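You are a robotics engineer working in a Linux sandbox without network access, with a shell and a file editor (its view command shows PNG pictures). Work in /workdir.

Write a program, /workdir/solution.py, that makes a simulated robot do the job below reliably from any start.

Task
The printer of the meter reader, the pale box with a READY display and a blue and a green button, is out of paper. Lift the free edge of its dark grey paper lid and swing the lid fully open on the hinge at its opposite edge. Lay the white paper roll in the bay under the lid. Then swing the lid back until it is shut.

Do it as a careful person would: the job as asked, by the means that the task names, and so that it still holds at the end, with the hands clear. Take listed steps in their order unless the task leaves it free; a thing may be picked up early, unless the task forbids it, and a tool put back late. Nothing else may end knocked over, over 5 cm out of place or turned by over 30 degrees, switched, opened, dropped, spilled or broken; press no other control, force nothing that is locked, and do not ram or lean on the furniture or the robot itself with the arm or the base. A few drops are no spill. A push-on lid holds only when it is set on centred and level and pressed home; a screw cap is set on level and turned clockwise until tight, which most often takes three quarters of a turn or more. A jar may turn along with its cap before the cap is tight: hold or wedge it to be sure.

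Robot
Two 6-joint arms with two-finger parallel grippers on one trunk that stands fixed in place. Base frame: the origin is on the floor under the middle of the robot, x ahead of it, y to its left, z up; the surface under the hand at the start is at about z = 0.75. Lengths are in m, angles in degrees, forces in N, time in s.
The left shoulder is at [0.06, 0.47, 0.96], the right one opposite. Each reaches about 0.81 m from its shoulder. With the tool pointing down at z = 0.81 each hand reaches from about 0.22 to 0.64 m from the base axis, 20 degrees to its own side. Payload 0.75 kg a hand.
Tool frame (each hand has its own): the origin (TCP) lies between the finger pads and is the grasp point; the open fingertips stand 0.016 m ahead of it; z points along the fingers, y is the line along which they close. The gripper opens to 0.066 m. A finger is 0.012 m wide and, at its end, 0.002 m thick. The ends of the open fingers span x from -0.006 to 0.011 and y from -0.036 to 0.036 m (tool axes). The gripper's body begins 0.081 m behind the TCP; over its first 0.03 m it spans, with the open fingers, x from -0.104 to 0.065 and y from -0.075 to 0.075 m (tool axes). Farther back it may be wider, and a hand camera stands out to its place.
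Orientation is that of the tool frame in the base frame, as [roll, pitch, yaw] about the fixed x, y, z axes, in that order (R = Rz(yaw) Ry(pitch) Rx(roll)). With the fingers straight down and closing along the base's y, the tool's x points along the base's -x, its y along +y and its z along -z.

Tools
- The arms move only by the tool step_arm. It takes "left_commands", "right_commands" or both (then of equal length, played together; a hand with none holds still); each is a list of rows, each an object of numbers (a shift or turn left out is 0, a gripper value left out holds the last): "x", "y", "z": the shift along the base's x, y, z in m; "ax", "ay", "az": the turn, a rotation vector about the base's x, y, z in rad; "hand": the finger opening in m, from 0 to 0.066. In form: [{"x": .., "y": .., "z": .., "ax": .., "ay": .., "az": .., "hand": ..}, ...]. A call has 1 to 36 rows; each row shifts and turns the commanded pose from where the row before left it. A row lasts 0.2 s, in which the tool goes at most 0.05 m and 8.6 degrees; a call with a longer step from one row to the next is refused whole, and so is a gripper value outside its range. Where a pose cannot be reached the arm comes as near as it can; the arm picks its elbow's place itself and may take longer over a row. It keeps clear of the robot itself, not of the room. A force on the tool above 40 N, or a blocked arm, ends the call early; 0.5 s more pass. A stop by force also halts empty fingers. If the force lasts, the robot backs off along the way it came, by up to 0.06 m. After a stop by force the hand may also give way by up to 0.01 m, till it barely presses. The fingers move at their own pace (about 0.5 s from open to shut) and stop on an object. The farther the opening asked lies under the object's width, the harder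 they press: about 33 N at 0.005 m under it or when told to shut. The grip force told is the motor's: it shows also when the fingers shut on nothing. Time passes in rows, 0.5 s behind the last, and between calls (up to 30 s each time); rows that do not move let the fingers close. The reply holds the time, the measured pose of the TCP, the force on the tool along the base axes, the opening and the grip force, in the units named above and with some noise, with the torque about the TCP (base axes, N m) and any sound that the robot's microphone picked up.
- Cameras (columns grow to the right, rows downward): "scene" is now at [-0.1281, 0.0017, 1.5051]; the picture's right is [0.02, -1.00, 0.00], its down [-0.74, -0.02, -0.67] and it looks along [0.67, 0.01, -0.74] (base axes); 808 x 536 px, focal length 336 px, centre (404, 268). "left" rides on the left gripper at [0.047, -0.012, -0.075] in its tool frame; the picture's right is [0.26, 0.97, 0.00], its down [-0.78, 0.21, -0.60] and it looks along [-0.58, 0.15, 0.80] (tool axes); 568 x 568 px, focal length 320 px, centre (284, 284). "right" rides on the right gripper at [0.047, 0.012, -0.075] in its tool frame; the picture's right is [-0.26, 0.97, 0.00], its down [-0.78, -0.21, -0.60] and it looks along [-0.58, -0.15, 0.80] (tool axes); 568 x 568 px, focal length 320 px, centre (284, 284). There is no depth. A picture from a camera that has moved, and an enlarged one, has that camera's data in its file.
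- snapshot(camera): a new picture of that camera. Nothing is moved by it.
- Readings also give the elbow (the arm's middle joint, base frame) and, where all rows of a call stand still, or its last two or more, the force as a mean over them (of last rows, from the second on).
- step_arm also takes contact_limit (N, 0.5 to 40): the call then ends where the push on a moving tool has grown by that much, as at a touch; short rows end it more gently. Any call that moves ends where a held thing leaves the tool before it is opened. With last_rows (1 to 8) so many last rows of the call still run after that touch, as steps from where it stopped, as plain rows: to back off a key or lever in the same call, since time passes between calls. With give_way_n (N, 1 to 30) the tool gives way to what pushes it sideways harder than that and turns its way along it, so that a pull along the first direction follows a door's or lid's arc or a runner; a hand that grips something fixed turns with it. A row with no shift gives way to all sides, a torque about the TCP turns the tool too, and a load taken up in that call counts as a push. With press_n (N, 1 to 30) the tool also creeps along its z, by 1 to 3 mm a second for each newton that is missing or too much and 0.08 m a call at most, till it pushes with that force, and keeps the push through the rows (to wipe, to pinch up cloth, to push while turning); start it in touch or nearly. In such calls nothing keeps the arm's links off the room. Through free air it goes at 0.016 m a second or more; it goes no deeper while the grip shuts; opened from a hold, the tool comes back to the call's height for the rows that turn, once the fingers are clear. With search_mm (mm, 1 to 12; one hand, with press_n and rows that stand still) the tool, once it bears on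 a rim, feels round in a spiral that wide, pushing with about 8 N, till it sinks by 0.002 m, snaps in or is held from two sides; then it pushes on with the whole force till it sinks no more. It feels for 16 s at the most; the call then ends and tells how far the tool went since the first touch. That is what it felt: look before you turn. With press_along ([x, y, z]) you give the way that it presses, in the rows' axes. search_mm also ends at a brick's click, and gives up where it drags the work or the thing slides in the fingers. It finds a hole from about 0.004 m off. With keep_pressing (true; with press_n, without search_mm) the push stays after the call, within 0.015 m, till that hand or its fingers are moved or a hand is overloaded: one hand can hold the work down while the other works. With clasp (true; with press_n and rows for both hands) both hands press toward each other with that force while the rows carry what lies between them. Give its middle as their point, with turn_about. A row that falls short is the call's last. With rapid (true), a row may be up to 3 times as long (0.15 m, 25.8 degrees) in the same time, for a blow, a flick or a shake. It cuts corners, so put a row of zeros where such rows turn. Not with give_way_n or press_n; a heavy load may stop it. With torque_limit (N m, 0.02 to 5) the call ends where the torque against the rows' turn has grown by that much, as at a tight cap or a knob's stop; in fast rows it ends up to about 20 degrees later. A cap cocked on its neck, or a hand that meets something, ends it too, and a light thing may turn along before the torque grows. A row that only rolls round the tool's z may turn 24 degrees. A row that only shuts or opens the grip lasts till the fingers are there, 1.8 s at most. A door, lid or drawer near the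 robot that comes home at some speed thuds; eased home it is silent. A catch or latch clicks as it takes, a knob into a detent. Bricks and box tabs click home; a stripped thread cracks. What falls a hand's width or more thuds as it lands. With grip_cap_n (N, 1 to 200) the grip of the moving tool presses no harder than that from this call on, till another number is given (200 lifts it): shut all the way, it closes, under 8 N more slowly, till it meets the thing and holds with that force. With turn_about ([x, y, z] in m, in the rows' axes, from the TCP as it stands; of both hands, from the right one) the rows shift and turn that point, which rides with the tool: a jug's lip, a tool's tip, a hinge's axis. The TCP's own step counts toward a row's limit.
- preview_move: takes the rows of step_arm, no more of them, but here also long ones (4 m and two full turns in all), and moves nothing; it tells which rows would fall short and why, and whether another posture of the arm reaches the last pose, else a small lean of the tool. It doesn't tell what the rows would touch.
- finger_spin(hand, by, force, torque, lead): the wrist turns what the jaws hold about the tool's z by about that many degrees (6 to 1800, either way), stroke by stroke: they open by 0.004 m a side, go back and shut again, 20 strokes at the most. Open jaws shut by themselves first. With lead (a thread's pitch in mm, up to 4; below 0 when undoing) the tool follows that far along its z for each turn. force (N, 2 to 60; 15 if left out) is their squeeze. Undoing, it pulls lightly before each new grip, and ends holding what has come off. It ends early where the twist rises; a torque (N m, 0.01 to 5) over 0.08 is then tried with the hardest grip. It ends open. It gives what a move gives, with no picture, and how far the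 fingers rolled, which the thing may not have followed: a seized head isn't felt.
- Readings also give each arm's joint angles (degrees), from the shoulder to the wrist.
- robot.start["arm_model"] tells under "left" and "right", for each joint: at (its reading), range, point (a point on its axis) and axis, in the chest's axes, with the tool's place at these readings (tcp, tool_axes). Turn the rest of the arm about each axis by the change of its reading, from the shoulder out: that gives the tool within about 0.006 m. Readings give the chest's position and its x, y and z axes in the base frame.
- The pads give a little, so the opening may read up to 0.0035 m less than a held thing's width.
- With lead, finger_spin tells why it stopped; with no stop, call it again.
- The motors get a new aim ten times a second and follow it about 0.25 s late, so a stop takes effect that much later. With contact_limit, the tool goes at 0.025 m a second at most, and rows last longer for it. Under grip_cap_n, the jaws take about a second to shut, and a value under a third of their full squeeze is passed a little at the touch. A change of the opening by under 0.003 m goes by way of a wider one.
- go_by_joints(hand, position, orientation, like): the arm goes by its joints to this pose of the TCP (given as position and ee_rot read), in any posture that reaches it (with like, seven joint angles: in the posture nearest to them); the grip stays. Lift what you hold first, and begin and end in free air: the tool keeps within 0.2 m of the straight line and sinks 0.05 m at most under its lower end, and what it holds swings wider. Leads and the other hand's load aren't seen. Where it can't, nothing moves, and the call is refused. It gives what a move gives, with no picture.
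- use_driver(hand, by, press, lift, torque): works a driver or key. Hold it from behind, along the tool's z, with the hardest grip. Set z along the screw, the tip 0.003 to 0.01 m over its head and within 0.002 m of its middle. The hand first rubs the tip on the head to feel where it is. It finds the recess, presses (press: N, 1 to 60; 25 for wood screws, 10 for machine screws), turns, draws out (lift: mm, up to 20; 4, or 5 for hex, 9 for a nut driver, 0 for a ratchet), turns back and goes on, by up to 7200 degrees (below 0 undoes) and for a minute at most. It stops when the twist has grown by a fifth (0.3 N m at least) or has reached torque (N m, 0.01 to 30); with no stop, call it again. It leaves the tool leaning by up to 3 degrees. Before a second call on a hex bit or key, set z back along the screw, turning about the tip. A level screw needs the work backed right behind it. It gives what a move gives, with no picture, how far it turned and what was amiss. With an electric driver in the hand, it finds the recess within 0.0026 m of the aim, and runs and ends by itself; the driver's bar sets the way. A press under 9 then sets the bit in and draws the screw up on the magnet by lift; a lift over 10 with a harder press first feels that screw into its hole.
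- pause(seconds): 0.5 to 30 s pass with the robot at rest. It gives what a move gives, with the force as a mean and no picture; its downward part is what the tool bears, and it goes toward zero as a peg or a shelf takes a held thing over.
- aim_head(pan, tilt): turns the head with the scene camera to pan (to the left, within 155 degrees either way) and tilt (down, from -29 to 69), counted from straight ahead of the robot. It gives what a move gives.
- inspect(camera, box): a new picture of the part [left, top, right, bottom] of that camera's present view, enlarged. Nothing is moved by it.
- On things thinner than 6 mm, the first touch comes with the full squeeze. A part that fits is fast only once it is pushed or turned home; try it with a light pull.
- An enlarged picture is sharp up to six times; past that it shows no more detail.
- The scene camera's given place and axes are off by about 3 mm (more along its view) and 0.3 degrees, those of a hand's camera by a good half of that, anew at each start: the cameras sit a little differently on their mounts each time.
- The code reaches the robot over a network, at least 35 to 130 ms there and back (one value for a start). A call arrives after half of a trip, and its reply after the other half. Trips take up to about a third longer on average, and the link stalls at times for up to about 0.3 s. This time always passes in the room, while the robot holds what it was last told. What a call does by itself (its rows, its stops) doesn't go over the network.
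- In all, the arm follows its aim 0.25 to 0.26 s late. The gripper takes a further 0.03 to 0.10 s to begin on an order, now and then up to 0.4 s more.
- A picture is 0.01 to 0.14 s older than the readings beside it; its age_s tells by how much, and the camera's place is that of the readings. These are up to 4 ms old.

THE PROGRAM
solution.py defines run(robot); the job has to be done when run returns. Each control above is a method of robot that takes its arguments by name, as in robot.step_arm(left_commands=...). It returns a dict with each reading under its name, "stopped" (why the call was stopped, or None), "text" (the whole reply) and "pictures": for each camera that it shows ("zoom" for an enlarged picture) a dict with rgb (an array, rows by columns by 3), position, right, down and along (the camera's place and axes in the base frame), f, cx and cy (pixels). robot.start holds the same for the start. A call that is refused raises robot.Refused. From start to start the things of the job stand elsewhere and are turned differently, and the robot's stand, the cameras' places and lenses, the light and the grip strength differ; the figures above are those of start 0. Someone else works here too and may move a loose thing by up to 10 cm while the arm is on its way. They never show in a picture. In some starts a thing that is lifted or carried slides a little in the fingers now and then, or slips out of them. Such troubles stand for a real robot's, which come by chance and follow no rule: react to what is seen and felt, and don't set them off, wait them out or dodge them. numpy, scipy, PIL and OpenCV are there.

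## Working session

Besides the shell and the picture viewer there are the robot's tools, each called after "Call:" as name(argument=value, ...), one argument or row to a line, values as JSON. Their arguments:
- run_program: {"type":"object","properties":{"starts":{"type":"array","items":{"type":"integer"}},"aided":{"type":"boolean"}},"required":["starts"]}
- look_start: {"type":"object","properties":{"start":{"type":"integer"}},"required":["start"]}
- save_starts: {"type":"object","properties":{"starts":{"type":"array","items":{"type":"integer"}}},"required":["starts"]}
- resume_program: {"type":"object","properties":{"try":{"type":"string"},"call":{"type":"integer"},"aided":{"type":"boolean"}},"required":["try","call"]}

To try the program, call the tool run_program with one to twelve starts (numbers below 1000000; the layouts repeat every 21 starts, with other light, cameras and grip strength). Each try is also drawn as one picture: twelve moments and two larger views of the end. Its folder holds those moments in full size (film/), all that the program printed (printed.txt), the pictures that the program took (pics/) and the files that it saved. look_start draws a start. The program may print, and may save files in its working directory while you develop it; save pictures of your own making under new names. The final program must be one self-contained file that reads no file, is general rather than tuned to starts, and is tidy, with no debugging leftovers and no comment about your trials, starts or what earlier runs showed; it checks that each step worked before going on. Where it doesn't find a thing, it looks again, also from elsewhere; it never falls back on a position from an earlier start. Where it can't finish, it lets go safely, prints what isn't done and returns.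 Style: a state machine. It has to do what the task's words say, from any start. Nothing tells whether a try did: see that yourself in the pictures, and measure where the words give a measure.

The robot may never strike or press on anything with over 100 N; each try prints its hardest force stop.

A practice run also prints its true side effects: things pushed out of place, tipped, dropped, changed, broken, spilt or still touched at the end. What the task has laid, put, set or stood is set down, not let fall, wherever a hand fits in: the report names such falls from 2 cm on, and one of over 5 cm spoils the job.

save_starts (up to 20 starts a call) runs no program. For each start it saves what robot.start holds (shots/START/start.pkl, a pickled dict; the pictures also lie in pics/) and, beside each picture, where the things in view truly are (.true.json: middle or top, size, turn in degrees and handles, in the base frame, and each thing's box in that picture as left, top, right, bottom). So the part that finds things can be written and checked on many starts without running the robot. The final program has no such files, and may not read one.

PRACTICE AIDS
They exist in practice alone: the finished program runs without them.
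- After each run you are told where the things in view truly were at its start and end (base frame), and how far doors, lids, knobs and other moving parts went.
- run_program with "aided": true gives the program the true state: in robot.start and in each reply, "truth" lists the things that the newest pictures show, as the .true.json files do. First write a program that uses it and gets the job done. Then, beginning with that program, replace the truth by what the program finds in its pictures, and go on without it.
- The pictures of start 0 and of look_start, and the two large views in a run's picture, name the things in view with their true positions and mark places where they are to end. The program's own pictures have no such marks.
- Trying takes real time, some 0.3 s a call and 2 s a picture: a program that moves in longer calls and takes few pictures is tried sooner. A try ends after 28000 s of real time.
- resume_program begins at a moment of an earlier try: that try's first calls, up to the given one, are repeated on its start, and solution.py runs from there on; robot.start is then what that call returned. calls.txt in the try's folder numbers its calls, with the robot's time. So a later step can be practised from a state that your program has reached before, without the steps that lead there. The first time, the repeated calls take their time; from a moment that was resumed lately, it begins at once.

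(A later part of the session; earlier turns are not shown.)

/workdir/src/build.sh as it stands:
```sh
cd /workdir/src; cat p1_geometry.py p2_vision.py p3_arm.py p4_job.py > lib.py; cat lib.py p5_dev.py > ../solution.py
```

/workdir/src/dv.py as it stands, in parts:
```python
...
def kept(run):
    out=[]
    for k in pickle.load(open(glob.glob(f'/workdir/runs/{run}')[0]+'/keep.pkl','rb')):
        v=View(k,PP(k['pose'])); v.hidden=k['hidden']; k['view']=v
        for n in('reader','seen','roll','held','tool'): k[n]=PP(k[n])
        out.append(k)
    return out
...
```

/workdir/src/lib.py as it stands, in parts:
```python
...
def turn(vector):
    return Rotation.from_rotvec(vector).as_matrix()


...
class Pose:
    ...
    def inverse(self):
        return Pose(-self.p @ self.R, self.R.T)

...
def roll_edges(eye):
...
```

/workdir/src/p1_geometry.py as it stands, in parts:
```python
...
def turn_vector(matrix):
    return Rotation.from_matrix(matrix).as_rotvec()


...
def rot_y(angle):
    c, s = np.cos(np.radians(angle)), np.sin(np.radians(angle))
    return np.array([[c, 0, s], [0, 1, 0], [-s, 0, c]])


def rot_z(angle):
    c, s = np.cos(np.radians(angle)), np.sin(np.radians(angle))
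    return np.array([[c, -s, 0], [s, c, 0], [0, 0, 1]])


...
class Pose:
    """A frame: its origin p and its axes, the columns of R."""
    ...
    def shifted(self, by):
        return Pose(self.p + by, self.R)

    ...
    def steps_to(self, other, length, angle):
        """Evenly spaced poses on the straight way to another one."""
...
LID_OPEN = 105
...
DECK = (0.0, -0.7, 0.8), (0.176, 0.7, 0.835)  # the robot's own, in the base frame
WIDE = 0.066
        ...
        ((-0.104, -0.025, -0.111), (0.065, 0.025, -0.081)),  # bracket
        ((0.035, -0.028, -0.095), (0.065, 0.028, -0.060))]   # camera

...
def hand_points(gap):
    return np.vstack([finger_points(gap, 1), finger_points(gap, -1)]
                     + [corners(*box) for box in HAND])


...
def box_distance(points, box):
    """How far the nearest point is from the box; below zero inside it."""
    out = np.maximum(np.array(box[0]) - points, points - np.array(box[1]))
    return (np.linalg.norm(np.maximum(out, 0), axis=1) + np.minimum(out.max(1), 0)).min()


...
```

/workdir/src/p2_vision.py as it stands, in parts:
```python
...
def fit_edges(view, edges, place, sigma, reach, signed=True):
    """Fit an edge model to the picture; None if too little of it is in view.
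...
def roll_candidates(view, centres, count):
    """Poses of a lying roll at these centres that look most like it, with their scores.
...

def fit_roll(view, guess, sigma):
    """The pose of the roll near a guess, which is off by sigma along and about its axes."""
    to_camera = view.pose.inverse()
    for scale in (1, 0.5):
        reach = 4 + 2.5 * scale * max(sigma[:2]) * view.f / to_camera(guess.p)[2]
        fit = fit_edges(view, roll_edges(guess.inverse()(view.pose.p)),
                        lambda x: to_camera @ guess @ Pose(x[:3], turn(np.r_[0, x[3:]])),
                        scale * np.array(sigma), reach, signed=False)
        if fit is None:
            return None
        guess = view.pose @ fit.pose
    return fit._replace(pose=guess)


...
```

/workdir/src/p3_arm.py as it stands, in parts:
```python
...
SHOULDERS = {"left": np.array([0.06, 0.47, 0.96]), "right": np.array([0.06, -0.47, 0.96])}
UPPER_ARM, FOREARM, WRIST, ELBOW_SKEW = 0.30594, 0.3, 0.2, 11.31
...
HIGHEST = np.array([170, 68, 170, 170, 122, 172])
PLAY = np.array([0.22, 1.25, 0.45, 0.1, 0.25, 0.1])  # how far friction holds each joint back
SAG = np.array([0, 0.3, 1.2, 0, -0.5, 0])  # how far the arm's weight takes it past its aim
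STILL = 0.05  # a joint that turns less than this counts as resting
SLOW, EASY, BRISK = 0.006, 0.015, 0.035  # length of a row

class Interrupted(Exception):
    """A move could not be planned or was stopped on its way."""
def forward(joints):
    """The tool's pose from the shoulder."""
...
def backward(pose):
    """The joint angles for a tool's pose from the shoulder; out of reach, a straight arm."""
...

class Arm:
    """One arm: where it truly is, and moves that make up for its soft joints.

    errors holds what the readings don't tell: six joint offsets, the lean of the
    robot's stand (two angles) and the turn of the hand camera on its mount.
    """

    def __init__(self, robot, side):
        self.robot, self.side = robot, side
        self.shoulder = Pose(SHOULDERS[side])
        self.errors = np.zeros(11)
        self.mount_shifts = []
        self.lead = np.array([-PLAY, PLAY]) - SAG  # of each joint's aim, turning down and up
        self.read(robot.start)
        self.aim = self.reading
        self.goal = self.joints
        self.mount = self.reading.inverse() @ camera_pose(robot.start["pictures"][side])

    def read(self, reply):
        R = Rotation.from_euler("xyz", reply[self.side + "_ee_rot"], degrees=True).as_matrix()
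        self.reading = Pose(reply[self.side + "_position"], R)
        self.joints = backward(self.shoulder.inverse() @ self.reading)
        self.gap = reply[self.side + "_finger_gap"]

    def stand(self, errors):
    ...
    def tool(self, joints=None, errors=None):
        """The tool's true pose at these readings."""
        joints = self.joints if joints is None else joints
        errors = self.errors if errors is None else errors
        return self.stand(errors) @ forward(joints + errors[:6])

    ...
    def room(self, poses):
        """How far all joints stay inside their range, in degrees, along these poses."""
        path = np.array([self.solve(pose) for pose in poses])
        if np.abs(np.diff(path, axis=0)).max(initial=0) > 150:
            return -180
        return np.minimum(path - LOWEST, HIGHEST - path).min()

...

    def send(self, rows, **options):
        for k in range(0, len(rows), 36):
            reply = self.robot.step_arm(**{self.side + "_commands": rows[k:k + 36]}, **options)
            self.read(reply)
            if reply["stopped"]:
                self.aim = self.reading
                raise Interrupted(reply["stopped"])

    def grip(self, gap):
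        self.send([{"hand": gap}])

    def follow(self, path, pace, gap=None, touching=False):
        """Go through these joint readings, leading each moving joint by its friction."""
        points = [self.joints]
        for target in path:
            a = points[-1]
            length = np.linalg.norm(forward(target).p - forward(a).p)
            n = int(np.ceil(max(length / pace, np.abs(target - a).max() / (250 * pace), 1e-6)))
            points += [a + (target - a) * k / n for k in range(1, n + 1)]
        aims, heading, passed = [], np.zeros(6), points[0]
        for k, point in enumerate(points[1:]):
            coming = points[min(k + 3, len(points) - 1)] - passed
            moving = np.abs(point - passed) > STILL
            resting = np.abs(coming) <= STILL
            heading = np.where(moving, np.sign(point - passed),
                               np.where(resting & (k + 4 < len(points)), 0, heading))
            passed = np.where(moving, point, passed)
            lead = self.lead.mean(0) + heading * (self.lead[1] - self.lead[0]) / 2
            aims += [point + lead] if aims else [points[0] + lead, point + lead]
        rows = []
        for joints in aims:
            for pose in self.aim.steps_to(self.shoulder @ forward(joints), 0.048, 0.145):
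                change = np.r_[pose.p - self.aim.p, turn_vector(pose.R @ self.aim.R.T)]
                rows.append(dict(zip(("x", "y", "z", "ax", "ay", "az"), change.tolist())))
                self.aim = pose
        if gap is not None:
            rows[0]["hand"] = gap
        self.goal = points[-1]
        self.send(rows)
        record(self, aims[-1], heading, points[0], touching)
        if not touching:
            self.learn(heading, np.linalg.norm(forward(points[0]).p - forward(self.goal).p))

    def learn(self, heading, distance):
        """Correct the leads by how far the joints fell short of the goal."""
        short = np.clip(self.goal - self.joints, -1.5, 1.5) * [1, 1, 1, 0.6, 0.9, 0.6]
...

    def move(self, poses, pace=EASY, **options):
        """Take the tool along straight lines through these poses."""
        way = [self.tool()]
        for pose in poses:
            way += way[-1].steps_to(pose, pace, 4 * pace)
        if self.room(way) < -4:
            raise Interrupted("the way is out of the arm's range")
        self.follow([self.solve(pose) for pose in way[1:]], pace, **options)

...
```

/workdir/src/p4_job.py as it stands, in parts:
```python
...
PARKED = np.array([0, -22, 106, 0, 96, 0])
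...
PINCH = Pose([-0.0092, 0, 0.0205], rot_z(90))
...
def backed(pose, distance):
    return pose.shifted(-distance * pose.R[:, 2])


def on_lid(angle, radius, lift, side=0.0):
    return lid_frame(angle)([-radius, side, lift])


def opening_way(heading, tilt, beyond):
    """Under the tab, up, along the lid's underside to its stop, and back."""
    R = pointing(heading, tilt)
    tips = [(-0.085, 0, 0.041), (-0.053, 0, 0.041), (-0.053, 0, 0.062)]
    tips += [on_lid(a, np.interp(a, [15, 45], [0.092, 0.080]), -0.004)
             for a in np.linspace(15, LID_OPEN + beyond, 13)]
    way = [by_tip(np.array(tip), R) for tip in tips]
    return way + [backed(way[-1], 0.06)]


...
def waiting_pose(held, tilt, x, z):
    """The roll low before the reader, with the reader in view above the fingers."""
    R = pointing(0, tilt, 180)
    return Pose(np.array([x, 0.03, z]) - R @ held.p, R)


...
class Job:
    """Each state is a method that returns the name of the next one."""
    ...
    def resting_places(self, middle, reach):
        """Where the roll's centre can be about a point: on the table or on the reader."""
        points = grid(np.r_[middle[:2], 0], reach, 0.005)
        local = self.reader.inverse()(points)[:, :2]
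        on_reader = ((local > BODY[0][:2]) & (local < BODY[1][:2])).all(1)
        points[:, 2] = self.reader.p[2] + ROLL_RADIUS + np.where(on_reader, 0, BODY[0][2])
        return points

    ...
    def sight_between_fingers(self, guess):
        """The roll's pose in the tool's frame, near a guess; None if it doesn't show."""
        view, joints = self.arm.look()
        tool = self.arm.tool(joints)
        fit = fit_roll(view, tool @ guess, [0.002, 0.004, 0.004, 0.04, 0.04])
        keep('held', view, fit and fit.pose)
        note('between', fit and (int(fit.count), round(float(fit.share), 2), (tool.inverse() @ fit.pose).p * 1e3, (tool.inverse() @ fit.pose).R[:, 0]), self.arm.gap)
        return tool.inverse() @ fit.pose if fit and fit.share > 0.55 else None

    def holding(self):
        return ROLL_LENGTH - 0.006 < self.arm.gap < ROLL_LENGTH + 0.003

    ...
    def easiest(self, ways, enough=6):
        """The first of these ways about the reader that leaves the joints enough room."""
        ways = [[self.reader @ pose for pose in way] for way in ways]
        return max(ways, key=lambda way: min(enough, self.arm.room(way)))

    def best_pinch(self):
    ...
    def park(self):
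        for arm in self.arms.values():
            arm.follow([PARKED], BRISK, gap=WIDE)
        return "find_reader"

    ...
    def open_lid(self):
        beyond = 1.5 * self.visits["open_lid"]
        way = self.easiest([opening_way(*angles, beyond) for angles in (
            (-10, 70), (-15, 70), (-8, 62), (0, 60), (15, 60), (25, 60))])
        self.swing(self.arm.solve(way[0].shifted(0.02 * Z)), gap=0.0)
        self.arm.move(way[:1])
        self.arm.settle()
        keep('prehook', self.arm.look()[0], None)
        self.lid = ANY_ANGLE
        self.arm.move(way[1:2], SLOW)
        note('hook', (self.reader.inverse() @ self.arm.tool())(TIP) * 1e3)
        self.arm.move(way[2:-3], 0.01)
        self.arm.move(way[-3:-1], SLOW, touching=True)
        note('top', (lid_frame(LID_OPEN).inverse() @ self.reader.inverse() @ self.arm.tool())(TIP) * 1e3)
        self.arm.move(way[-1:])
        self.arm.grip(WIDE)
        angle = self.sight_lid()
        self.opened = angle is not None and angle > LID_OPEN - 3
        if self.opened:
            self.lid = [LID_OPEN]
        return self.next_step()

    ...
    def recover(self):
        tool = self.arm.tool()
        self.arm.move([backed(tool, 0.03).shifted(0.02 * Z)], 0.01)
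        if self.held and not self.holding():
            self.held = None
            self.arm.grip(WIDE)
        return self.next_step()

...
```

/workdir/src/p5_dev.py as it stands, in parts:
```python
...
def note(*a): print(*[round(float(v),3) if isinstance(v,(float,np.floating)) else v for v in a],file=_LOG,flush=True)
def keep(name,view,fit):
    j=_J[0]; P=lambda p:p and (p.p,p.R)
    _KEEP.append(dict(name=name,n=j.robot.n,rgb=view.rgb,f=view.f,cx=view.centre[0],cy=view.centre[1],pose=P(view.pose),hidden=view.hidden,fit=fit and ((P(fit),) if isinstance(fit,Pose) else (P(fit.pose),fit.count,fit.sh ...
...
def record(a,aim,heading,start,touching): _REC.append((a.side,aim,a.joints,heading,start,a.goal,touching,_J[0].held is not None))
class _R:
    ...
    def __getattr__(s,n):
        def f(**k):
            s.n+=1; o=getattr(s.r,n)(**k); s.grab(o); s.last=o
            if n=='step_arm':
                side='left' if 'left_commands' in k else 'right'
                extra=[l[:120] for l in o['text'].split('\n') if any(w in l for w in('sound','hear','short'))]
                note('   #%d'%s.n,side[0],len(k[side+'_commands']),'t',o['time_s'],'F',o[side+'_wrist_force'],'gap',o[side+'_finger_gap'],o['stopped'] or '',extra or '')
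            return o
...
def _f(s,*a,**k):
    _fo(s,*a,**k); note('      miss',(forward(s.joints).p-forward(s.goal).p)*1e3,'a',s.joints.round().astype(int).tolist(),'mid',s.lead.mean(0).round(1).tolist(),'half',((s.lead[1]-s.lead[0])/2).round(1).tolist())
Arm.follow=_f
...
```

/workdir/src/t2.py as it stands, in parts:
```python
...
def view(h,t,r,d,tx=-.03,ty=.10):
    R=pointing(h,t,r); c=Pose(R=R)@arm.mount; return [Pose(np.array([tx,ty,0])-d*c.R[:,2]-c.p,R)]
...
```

View /workdir/runs/014_start13/film/04_42s.png

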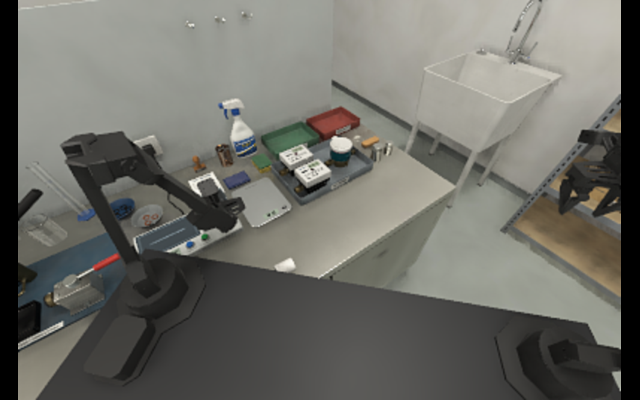

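```bash
cd /workdir/src && cp -r /workdir/src /workdir/src_014 && python3 - <<'EOF'
import re
s=open('p3_arm.py').read()
s=s.replace('''PLAY = np.array([0.22, 1.25, 0.45, 0.1, 0.25, 0.1])  # how far friction holds each joint back
SAG = np.array([0, 0.3, 1.2, 0, -0.5, 0])  # how far the arm's weight takes it past its aim
STILL = 0.05  # a joint that turns less than this counts as resting
''','''PLAY = np.array([0.2, 0.54, 0.3, 0.22, 0.25, 0.25])  # how far friction holds each joint back
# How far each joint gives under the level upper arm, forearm and hand.
SAG = np.array([[0, 0.94, 0, 0, 0, 0], [0, 0.71, 0.41, 0, 0, 0], [0, 0.29, 0.11, 0.38, 0.34, 0]])
STILL = 0.08  # a joint that turns less than this counts as resting
''')
s=s.replace('''class Arm:
''','''def lead(joints, heading):
    """How far the joints' aims must lie from them when they turn that way (-1, 0 or 1)."""
    _, shoulder, elbow, twist, wrist, _ = joints
    fore = rot_y(shoulder + elbow)
    hand = fore @ rot_z(twist) @ rot_y(wrist)
    links = np.array([rot_y(shoulder + ELBOW_SKEW)[:, 2], fore[:, 2], hand[:, 2]])
    axes = np.array([Z, Y, Y, fore[:, 2], hand[:, 1], hand[:, 2]])
    sag = (SAG * (np.cross(Z, links) @ axes.T)).sum(0)
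    return heading * (PLAY + 0.5 * np.abs(sag)) - sag


class Arm:
''')
s=s.replace('''        self.lead = np.array([-PLAY, PLAY]) - SAG  # of each joint's aim, turning down and up
        self.read(robot.start)
        self.aim = self.reading
''','''        self.trim = np.zeros((3, 6))  # added to each joint's lead, by its heading
        self.read(robot.start)
        self.aim = self.reading
''')
s=s.replace('''        self.gap = reply[self.side + "_finger_gap"]
''','''        self.posture = reply[self.side + "_joint angles"]
        self.gap = reply[self.side + "_finger_gap"]
''')
a=s.index('    def send('); b=s.index('    def grip(')
s=s[:a]+'''    def check(self, reply):
        self.read(reply)
        if reply["stopped"] or "out of reach" in reply["text"]:
            self.aim = self.reading
            raise Interrupted(reply["stopped"] or "the arm would have met the robot")

    def send(self, rows):
        for k in range(0, len(rows), 36):
            self.check(self.robot.step_arm(**{self.side + "_commands": rows[k:k + 36]}))

    def anchor(self, joints):
        """Go there by an absolute command, so that the pose that rows build on is known."""
        aim = self.shoulder @ forward(joints + lead(joints, 0))
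        angles = Rotation.from_matrix(aim.R).as_euler("xyz", degrees=True)
        reply = self.robot.go_by_joints(hand=self.side, position=aim.p.tolist(),
                                        orientation=angles.tolist(), like=list(self.posture))
        self.aim, self.goal = aim, joints
        self.check(reply)

'''+s[b:]
a=s.index('    def follow('); b=s.index('    def move(')
s=s[:a]+'''    def follow(self, path, pace, gap=None, touching=False):
        """Go through these joint readings, leading each moving joint by its friction."""
        points = [self.joints]
        for target in path:
            a = points[-1]
            length = np.linalg.norm(forward(target).p - forward(a).p)
            n = int(np.ceil(max(length / pace, np.abs(target - a).max() / (250 * pace), 1e-6)))
            points += [a + (target - a) * k / n for k in range(1, n + 1)]
        self.goal = points[-1]
        self.trim *= max(0, 1 - np.abs(self.goal - self.joints).max() / 30)
        aims, heading, passed = [], np.zeros(6, int), points[0]
        for k, point in enumerate(points[1:]):
            coming = points[min(k + 3, len(points) - 1)] - passed
            resting = (np.abs(coming) <= STILL) & (k + 4 < len(points))
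            moving = np.abs(point - passed) > STILL
            heading = np.where(moving, np.sign(point - passed), heading * ~resting).astype(int)
            passed = np.where(moving, point, passed)
            ahead = lead(point, heading) + self.trim[heading, range(6)]
            aims += [point + ahead] if aims else [points[0] + ahead, point + ahead]
        rows = []
        for joints in aims:
            for pose in self.aim.steps_to(self.shoulder @ forward(joints), 0.048, 0.145):
                change = np.r_[pose.p - self.aim.p, turn_vector(pose.R @ self.aim.R.T)]
                rows.append(dict(zip(("x", "y", "z", "ax", "ay", "az"), change.tolist())))
                self.aim = pose
        if gap is not None:
            rows[0]["hand"] = gap
        self.send(rows)
        record(self, aims[-1], heading, points[0], touching)
        if not touching:
            short = np.clip(self.goal - self.joints, -0.5, 0.5)
            self.trim[heading, range(6)] += 0.6 * short * np.abs(heading)

'''+s[b:]
open('p3_arm.py','w').write(s)

s=open('p4_job.py').read()
s=s.replace('''    tips = [(-0.085, 0, 0.041), (-0.053, 0, 0.041), (-0.053, 0, 0.062)]
    tips += [on_lid(a, np.interp(a, [15, 45], [0.092, 0.080]), -0.004)
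             for a in np.linspace(15, LID_OPEN + beyond, 13)]
''','''    tips = [(-0.085, 0, 0.039), (-0.053, 0, 0.039)]
    tips += [on_lid(a, np.interp(a, [20, 60], [0.099, 0.080]), -0.004)
             for a in np.linspace(5, LID_OPEN + beyond, 14)]
''')
s=s.replace('''            arm.follow([PARKED], BRISK, gap=WIDE)
''','''            arm.anchor(PARKED)
''')
s=s.replace('''        beyond = 1.5 * self.visits["open_lid"]''','''        beyond = 2 * self.visits["open_lid"]''')
s=s.replace('''        return max(ways, key=lambda way: min(enough, self.arm.room(way)))
''','''        return max(ways, key=lambda way: min(enough, self.arm.room(way), *(
            100 * box_distance(pose(hand_points(WIDE)), DECK) for pose in way)))
''')
s=s.replace('''        self.arm.move([backed(tool, 0.03).shifted(0.02 * Z)], 0.01)
''','''        self.arm.move([backed(tool, 0.03).shifted(0.02 * Z)], 0.01)
        self.arm.anchor(self.arm.joints)
''')
open('p4_job.py','w').write(s)

s=open('p1_geometry.py').read()
s=s.replace('''        ((0.035, -0.028, -0.095), (0.065, 0.028, -0.060))]   # camera''','''        ((0.035, -0.028, -0.095), (0.065, 0.028, -0.060)),   # camera
        ((-0.030, -0.030, -0.230), (0.030, 0.030, -0.111))]  # wrist''')
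open('p1_geometry.py','w').write(s)

s=open('p5_dev.py').read()
s=s.replace(""",'mid',s.lead.mean(0).round(1).tolist(),'half',((s.lead[1]-s.lead[0])/2).round(1).tolist())""",""",'j',(s.joints-s.goal).round(1).tolist())""")
s=s.replace("""            if n=='step_arm':
""","""            if n in('go_by_joints','pause'): note('   #%d'%s.n,n,o['text'][:160].replace('\\n',' | '))
            if n=='step_arm':
""").replace("l[:120]","l[:260]")
open('p5_dev.py','w').write(s)
EOF
sh build.sh; cat > /tmp/v.py <<'EOF'
exec(open('/workdir/src/dv.py').read())
for reader in (Pose([0.394,0.486,0.78],rot_z(45)),Pose([0.623,0.065,0.78])):
  for place in ((60, -0.155, 0.045), (45, -0.12, 0.07), (35, -0.09, 0.09)):
    p=reader@waiting_pose(PINCH,*place); print(place,box_distance(p(hand_points(WIDE)),DECK), backward(Pose(-SHOULDERS['left'])@p))
  for a in ((-10, 70), (-15, 70), (-8, 62), (0, 60), (15, 60), (25, 60)):
    print(a,min(box_distance((reader@p)(hand_points(WIDE)),DECK) for p in opening_way(*a,2)))
EOF
python3 /tmp/v.py
```

```text
(60, -0.155, 0.045) -0.008650791721235174 [-70.72  15.56 149.37  57.72  67.35  14.7 ]
(45, -0.12, 0.07) 0.019737615433949918 [-51.42  -5.13 152.18  57.31  56.61  40.34]
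(35, -0.09, 0.09) 0.06665233964451417 [-33.81 -14.3  148.63  47.91  49.31  67.75]
(-10, 70) 0.008153969208184203
(-15, 70) 0.007565277820540256
(-8, 62) 0.019020977883554224
(0, 60) 0.025307610069041152
(15, 60) 0.03589734592490431
(25, 60) 0.0485452018616716
(60, -0.155, 0.045) 0.11677314844407179 [-59.42  37.44  99.3   88.33  48.23  52.27]
(45, -0.12, 0.07) 0.17192983897253303 [-51.94  35.09  86.81  56.4   41.95  89.69]
(35, -0.09, 0.09) 0.22223311611553473 [-46.64  38.45  71.38  33.21  49.59 116.06]
(-10, 70) 0.1274338540161971
(-15, 70) 0.12930457892077246
(-8, 62) 0.15056599270109883
(0, 60) 0.15918749144718028
(15, 60) 0.15914891928684466
(25, 60) 0.16652067773334953
```

```bash
cd /workdir/src && sed -i 's/100 \* box_distance(pose(hand_points(WIDE)), DECK)/250 * box_distance(pose(hand_points(WIDE)), DECK)/' p4_job.py && python3 - <<'EOF'
s=open('p2_vision.py').read()
a=s.index('def fit_roll(')
s=s[:a]+'''def fit_roll(view, guesses, sigma):
    """The best fit of the roll near these guesses, which are off by sigma in its own axes."""
    to_camera, fits = view.pose.inverse(), []
    for guess, scale in product(guesses, (1, 0.3)):
        for scale in (scale, 0.5):
            reach = 4 + 2.5 * scale * max(sigma[:2]) * view.f / to_camera(guess.p)[2]
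            fit = fit_edges(view, roll_edges(guess.inverse()(view.pose.p)),
                            lambda x: to_camera @ guess @ Pose(x[:3], turn(np.r_[0, x[3:]])),
                            scale * np.array(sigma), reach, signed=False)
            if fit is None:
                break
            guess = view.pose @ fit.pose
        if fit and fit.count >= 25 and fit.share > 0.65:
            fits.append(fit._replace(pose=guess))
            if fit.share > 0.92:
                break
    note('fits', [(int(f.count), round(float(f.share), 2)) for f in fits])
    return max(fits, key=lambda fit: fit.count * fit.share ** 2).pose if fits else None


def search_roll(view, centres):
    """The pose of the roll if it lies at one of these centres, else None."""
    for score, guess in roll_candidates(view, centres, 2):
        note('cand', score, guess.p)
        guesses = [guess.shifted(rise * Z) for rise in (0, -0.004, 0.004)]
        found = score > 0.5 and fit_roll(view, guesses, [0.003, 0.003, 0.004, 0.01, 0.1])
        if found:
            return found
    return None
'''
open('p2_vision.py','w').write(s)
s=open('p4_job.py').read()
a=s.index('        fit = fit_roll(view, tool @ guess'); b=s.index('    def holding')
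s=s[:a]+'''        slides = (0, 0, 0), (0, 0, 0.006), (-0.007, 0, 0.003), (0.007, 0, 0.003)
        found = fit_roll(view, [tool @ guess.shifted(slide) for slide in slides],
                         [0.002, 0.004, 0.004, 0.04, 0.04])
        keep('held', view, found)
        note('between', found and ((tool.inverse() @ found).p * 1e3, (tool.inverse() @ found).R[:, 0]), self.arm.gap)
        return found and tool.inverse() @ found

'''+s[b:]
open('p4_job.py','w').write(s)
EOF
sh build.sh; cat > t8.py <<'EOF'
exec(open('/workdir/src/dv.py').read())
import time
L=[]
def note(*a): L.append(a)
class J: pass
for run in sys.argv[1:]:
  for k in kept(run):
    L.clear(); t=time.time(); v=k['view']; tr=k['truth'].get('printer paper roll',{}).get('centre')
    j=J(); j.reader=k['reader']
    if k['name']=='roll':
        f=search_roll(v,Job.resting_places(j,k['roll'].p,0.15)); print(run,k['n'],'roll',f and (f.p-tr)*1e3,[(a[0],round(a[1],2)) if a[0]=='cand' else a[1] for a in L],'%.1fs'%(time.time()-t))
    if k['name']=='held':
        slides = (0, 0, 0), (0, 0, 0.006), (-0.007, 0, 0.003), (0.007, 0, 0.003)
        g=k['held'] or k['tool'].inverse()@k['roll']
        f=fit_roll(v,[k['tool']@g.shifted(s) for s in slides],[0.002, 0.004, 0.004, 0.04, 0.04]); print(run,k['n'],'   held',f and (k['tool'].inverse()@f).p*1e3,f and (k['tool'].inverse()@f).R[:,0],[a[1] for a in L],'%.1fs'%(time.time()-t))
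EOF
python3 t8.py 014_start17 014_start1 014_start2 014_start8 014_start19 013_start0
```

```text
014_start17 31 roll [-2.72 -4.07 -1.21] [('cand', np.float32(0.82)), [(68, 0.89), (68, 0.89), (68, 0.89), (68, 0.89), (68, 0.89)]] 0.5s
014_start17 37 roll [-2.56 -3.52 -1.36] [('cand', np.float32(0.79)), [(68, 0.89), (68, 0.89), (68, 0.89)]] 0.4s
014_start17 39 roll [-2.71 -4.13 -1.31] [('cand', np.float32(0.87)), [(55, 0.72), (69, 0.91), (69, 0.91), (69, 0.91), (53, 0.7), (69, 0.91)]] 0.4s
014_start17 44 roll [-2.8  -3.59 -1.15] [('cand', np.float32(0.82)), [(65, 0.86), (65, 0.86), (65, 0.86), (65, 0.86)]] 0.4s
014_start17 46 roll [-3.01 -4.12 -0.96] [('cand', np.float32(0.86)), [(58, 0.76), (68, 0.89), (68, 0.89), (68, 0.89), (57, 0.75), (58, 0.76)]] 0.4s
014_start17 49 roll [-2.73 -3.52 -0.79] [('cand', np.float32(0.84)), [(70, 0.92)]] 0.3s
014_start17 52 roll [-2.8  -3.49 -0.81] [('cand', np.float32(0.84)), [(69, 0.91), (69, 0.91), (69, 0.91), (69, 0.91), (69, 0.91), (69, 0.91)]] 0.4s
014_start17 54    held [-8.23  0.83 20.94] [ 0.02  0.99 -0.1 ] [[(57, 0.88), (57, 0.88), (57, 0.88), (57, 0.88), (57, 0.88), (57, 0.88), (57, 0.88)]] 0.2s
014_start17 57    held [-8.27  1.77 19.64] [ 0.02  0.99 -0.1 ] [[(55, 0.98)]] 0.0s
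014_start17 62    held [-8.51  2.53 19.66] [ 0.02  0.99 -0.1 ] [[(51, 0.91), (51, 0.91), (51, 0.91), (51, 0.91), (51, 0.91), (51, 0.91), (51, 0.91)]] 0.2s
014_start1 30 roll [ 0.83 -6.35 -0.18] [('cand', np.float32(0.9)), [(73, 0.96)]] 0.3s
014_start1 34 roll None [('cand', np.float32(0.5)), ('cand', np.float32(0.35))] 0.3s
014_start1 36 roll [ 0.34 -4.54  0.77] [('cand', np.float32(0.87)), [(67, 0.88), (67, 0.88), (67, 0.88), (67, 0.88), (67, 0.88), (67, 0.88)]] 0.4s
014_start1 41 roll [ 1.13 -5.11  0.27] [('cand', np.float32(0.88)), [(69, 0.91), (69, 0.91), (69, 0.91), (69, 0.91), (69, 0.91), (69, 0.91)]] 0.4s
014_start1 43    held [-9.35  2.29 21.76] [-0.  1. -0.] [[(59, 0.87), (59, 0.87), (59, 0.87), (59, 0.87), (59, 0.87), (59, 0.87), (59, 0.87), (60, 0.9)]] 0.2s
014_start1 46    held [-9.54 -0.05 20.41] [ 0.  1. -0.] [[(49, 0.91), (49, 0.91), (49, 0.91), (49, 0.91), (50, 0.91), (49, 0.91)]] 0.2s
014_start1 51    held [-9.93  0.74 20.3 ] [0. 1. 0.] [[(51, 0.96)]] 0.0s
014_start2 29 roll [ 2.62 -1.16 -0.43] [('cand', np.float32(0.87)), [(75, 0.99)]] 0.3s
014_start2 34 roll [ 2.62 -1.   -0.29] [('cand', np.float32(0.81)), [(76, 1.0)]] 0.3s
014_start2 36    held [-10.85   1.13  18.21] [ 0.01  1.   -0.01] [[(53, 0.8), (52, 0.79), (53, 0.8), (51, 0.77), (50, 0.75), (61, 0.9), (53, 0.8), (51, 0.77)]] 0.2s
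014_start2 39    held [-10.66   0.61  16.44] [ 0.01  1.   -0.01] [[(48, 0.96)]] 0.1s
014_start2 44    held [-12.03   0.32  16.41] [ 0.01  1.   -0.  ] [[(49, 1.0)]] 0.0s
014_start8 31 roll [ 0.35  6.97 -0.48] [('cand', np.float32(0.93)), [(74, 0.97)]] 0.3s
014_start8 35 roll [-0.06  6.81 -0.57] [('cand', np.float32(0.89)), [(74, 0.97)]] 0.3s
014_start8 37    held [-10.25   0.26  20.69] [ 0. -1.  0.] [[(56, 0.81), (56, 0.81), (56, 0.81), (56, 0.81), (56, 0.81), (57, 0.81), (56, 0.81), (57, 0.83)]] 0.2s
014_start8 40    held [-11.87   0.8   20.19] [-0.   -1.    0.01] [[(41, 0.8), (41, 0.8), (41, 0.8), (41, 0.8), (41, 0.8), (41, 0.8), (43, 0.81)]] 0.2s
014_start8 46    held [-12.32   1.43  19.77] [-0.01 -1.    0.01] [[(52, 1.0)]] 0.0s
014_start19 30 roll [ -3.89 -10.56  -4.69] [('cand', np.float32(0.91)), [(67, 0.88), (67, 0.88), (67, 0.88), (67, 0.88), (67, 0.88), (66, 0.87)]] 0.5s
014_start19 35 roll None [('cand', np.float32(0.43)), ('cand', np.float32(0.41))] 0.3s
014_start19 37 roll [ -2.31 -10.33  -2.53] [('cand', np.float32(0.96)), [(72, 0.95)]] 0.3s
014_start19 42 roll [ -1.78 -10.7   -2.52] [('cand', np.float32(0.92)), [(73, 0.96)]] 0.3s
014_start19 44    held [-10.58  -0.79  24.04] [-0.   -1.   -0.01] [[(67, 0.94)]] 0.0s
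014_start19 47    held [-10.31   0.57  22.99] [-0.01 -1.   -0.  ] [[(48, 0.84), (48, 0.84), (48, 0.84), (48, 0.84), (48, 0.84), (48, 0.84)]] 0.2s
014_start19 52    held [-10.72  -0.06  23.73] [-0.   -1.   -0.01] [[(57, 1.0)]] 0.0s
013_start0 31 roll [-5.1  -1.91 -2.73] [('cand', np.float32(0.83)), [(72, 0.95)]] 0.3s
013_start0 37 roll [-4.94 -1.74 -2.19] [('cand', np.float32(0.57)), [(48, 0.76), (52, 0.83), (49, 0.78), (52, 0.83), (49, 0.78), (48, 0.76)]] 0.4s
013_start0 39 roll [-5.09 -2.16 -2.74] [('cand', np.float32(0.79)), [(72, 0.95)]] 0.4s
013_start0 42 roll [-5.05 -2.2  -2.69] [('cand', np.float32(0.7)), [(69, 0.91), (69, 0.91), (69, 0.91), (69, 0.91), (69, 0.91), (69, 0.91)]] 0.4s
013_start0 44    held [-6.61  1.99 19.38] [ 0. -1. -0.] [[(59, 0.88), (59, 0.88), (59, 0.88), (61, 0.9), (59, 0.88), (61, 0.91), (47, 0.7), (61, 0.9)]] 0.2s
013_start0 47    held [-6.89  0.5  19.01] [-0.01 -1.   -0.  ] [[(40, 0.71), (50, 0.91), (50, 0.91), (50, 0.91), (50, 0.91), (49, 0.89), (38, 0.69)]] 0.2s
013_start0 53    held [-9.    0.84 16.21] [ 0. -1.  0.] [[(52, 1.0)]] 0.0s
```

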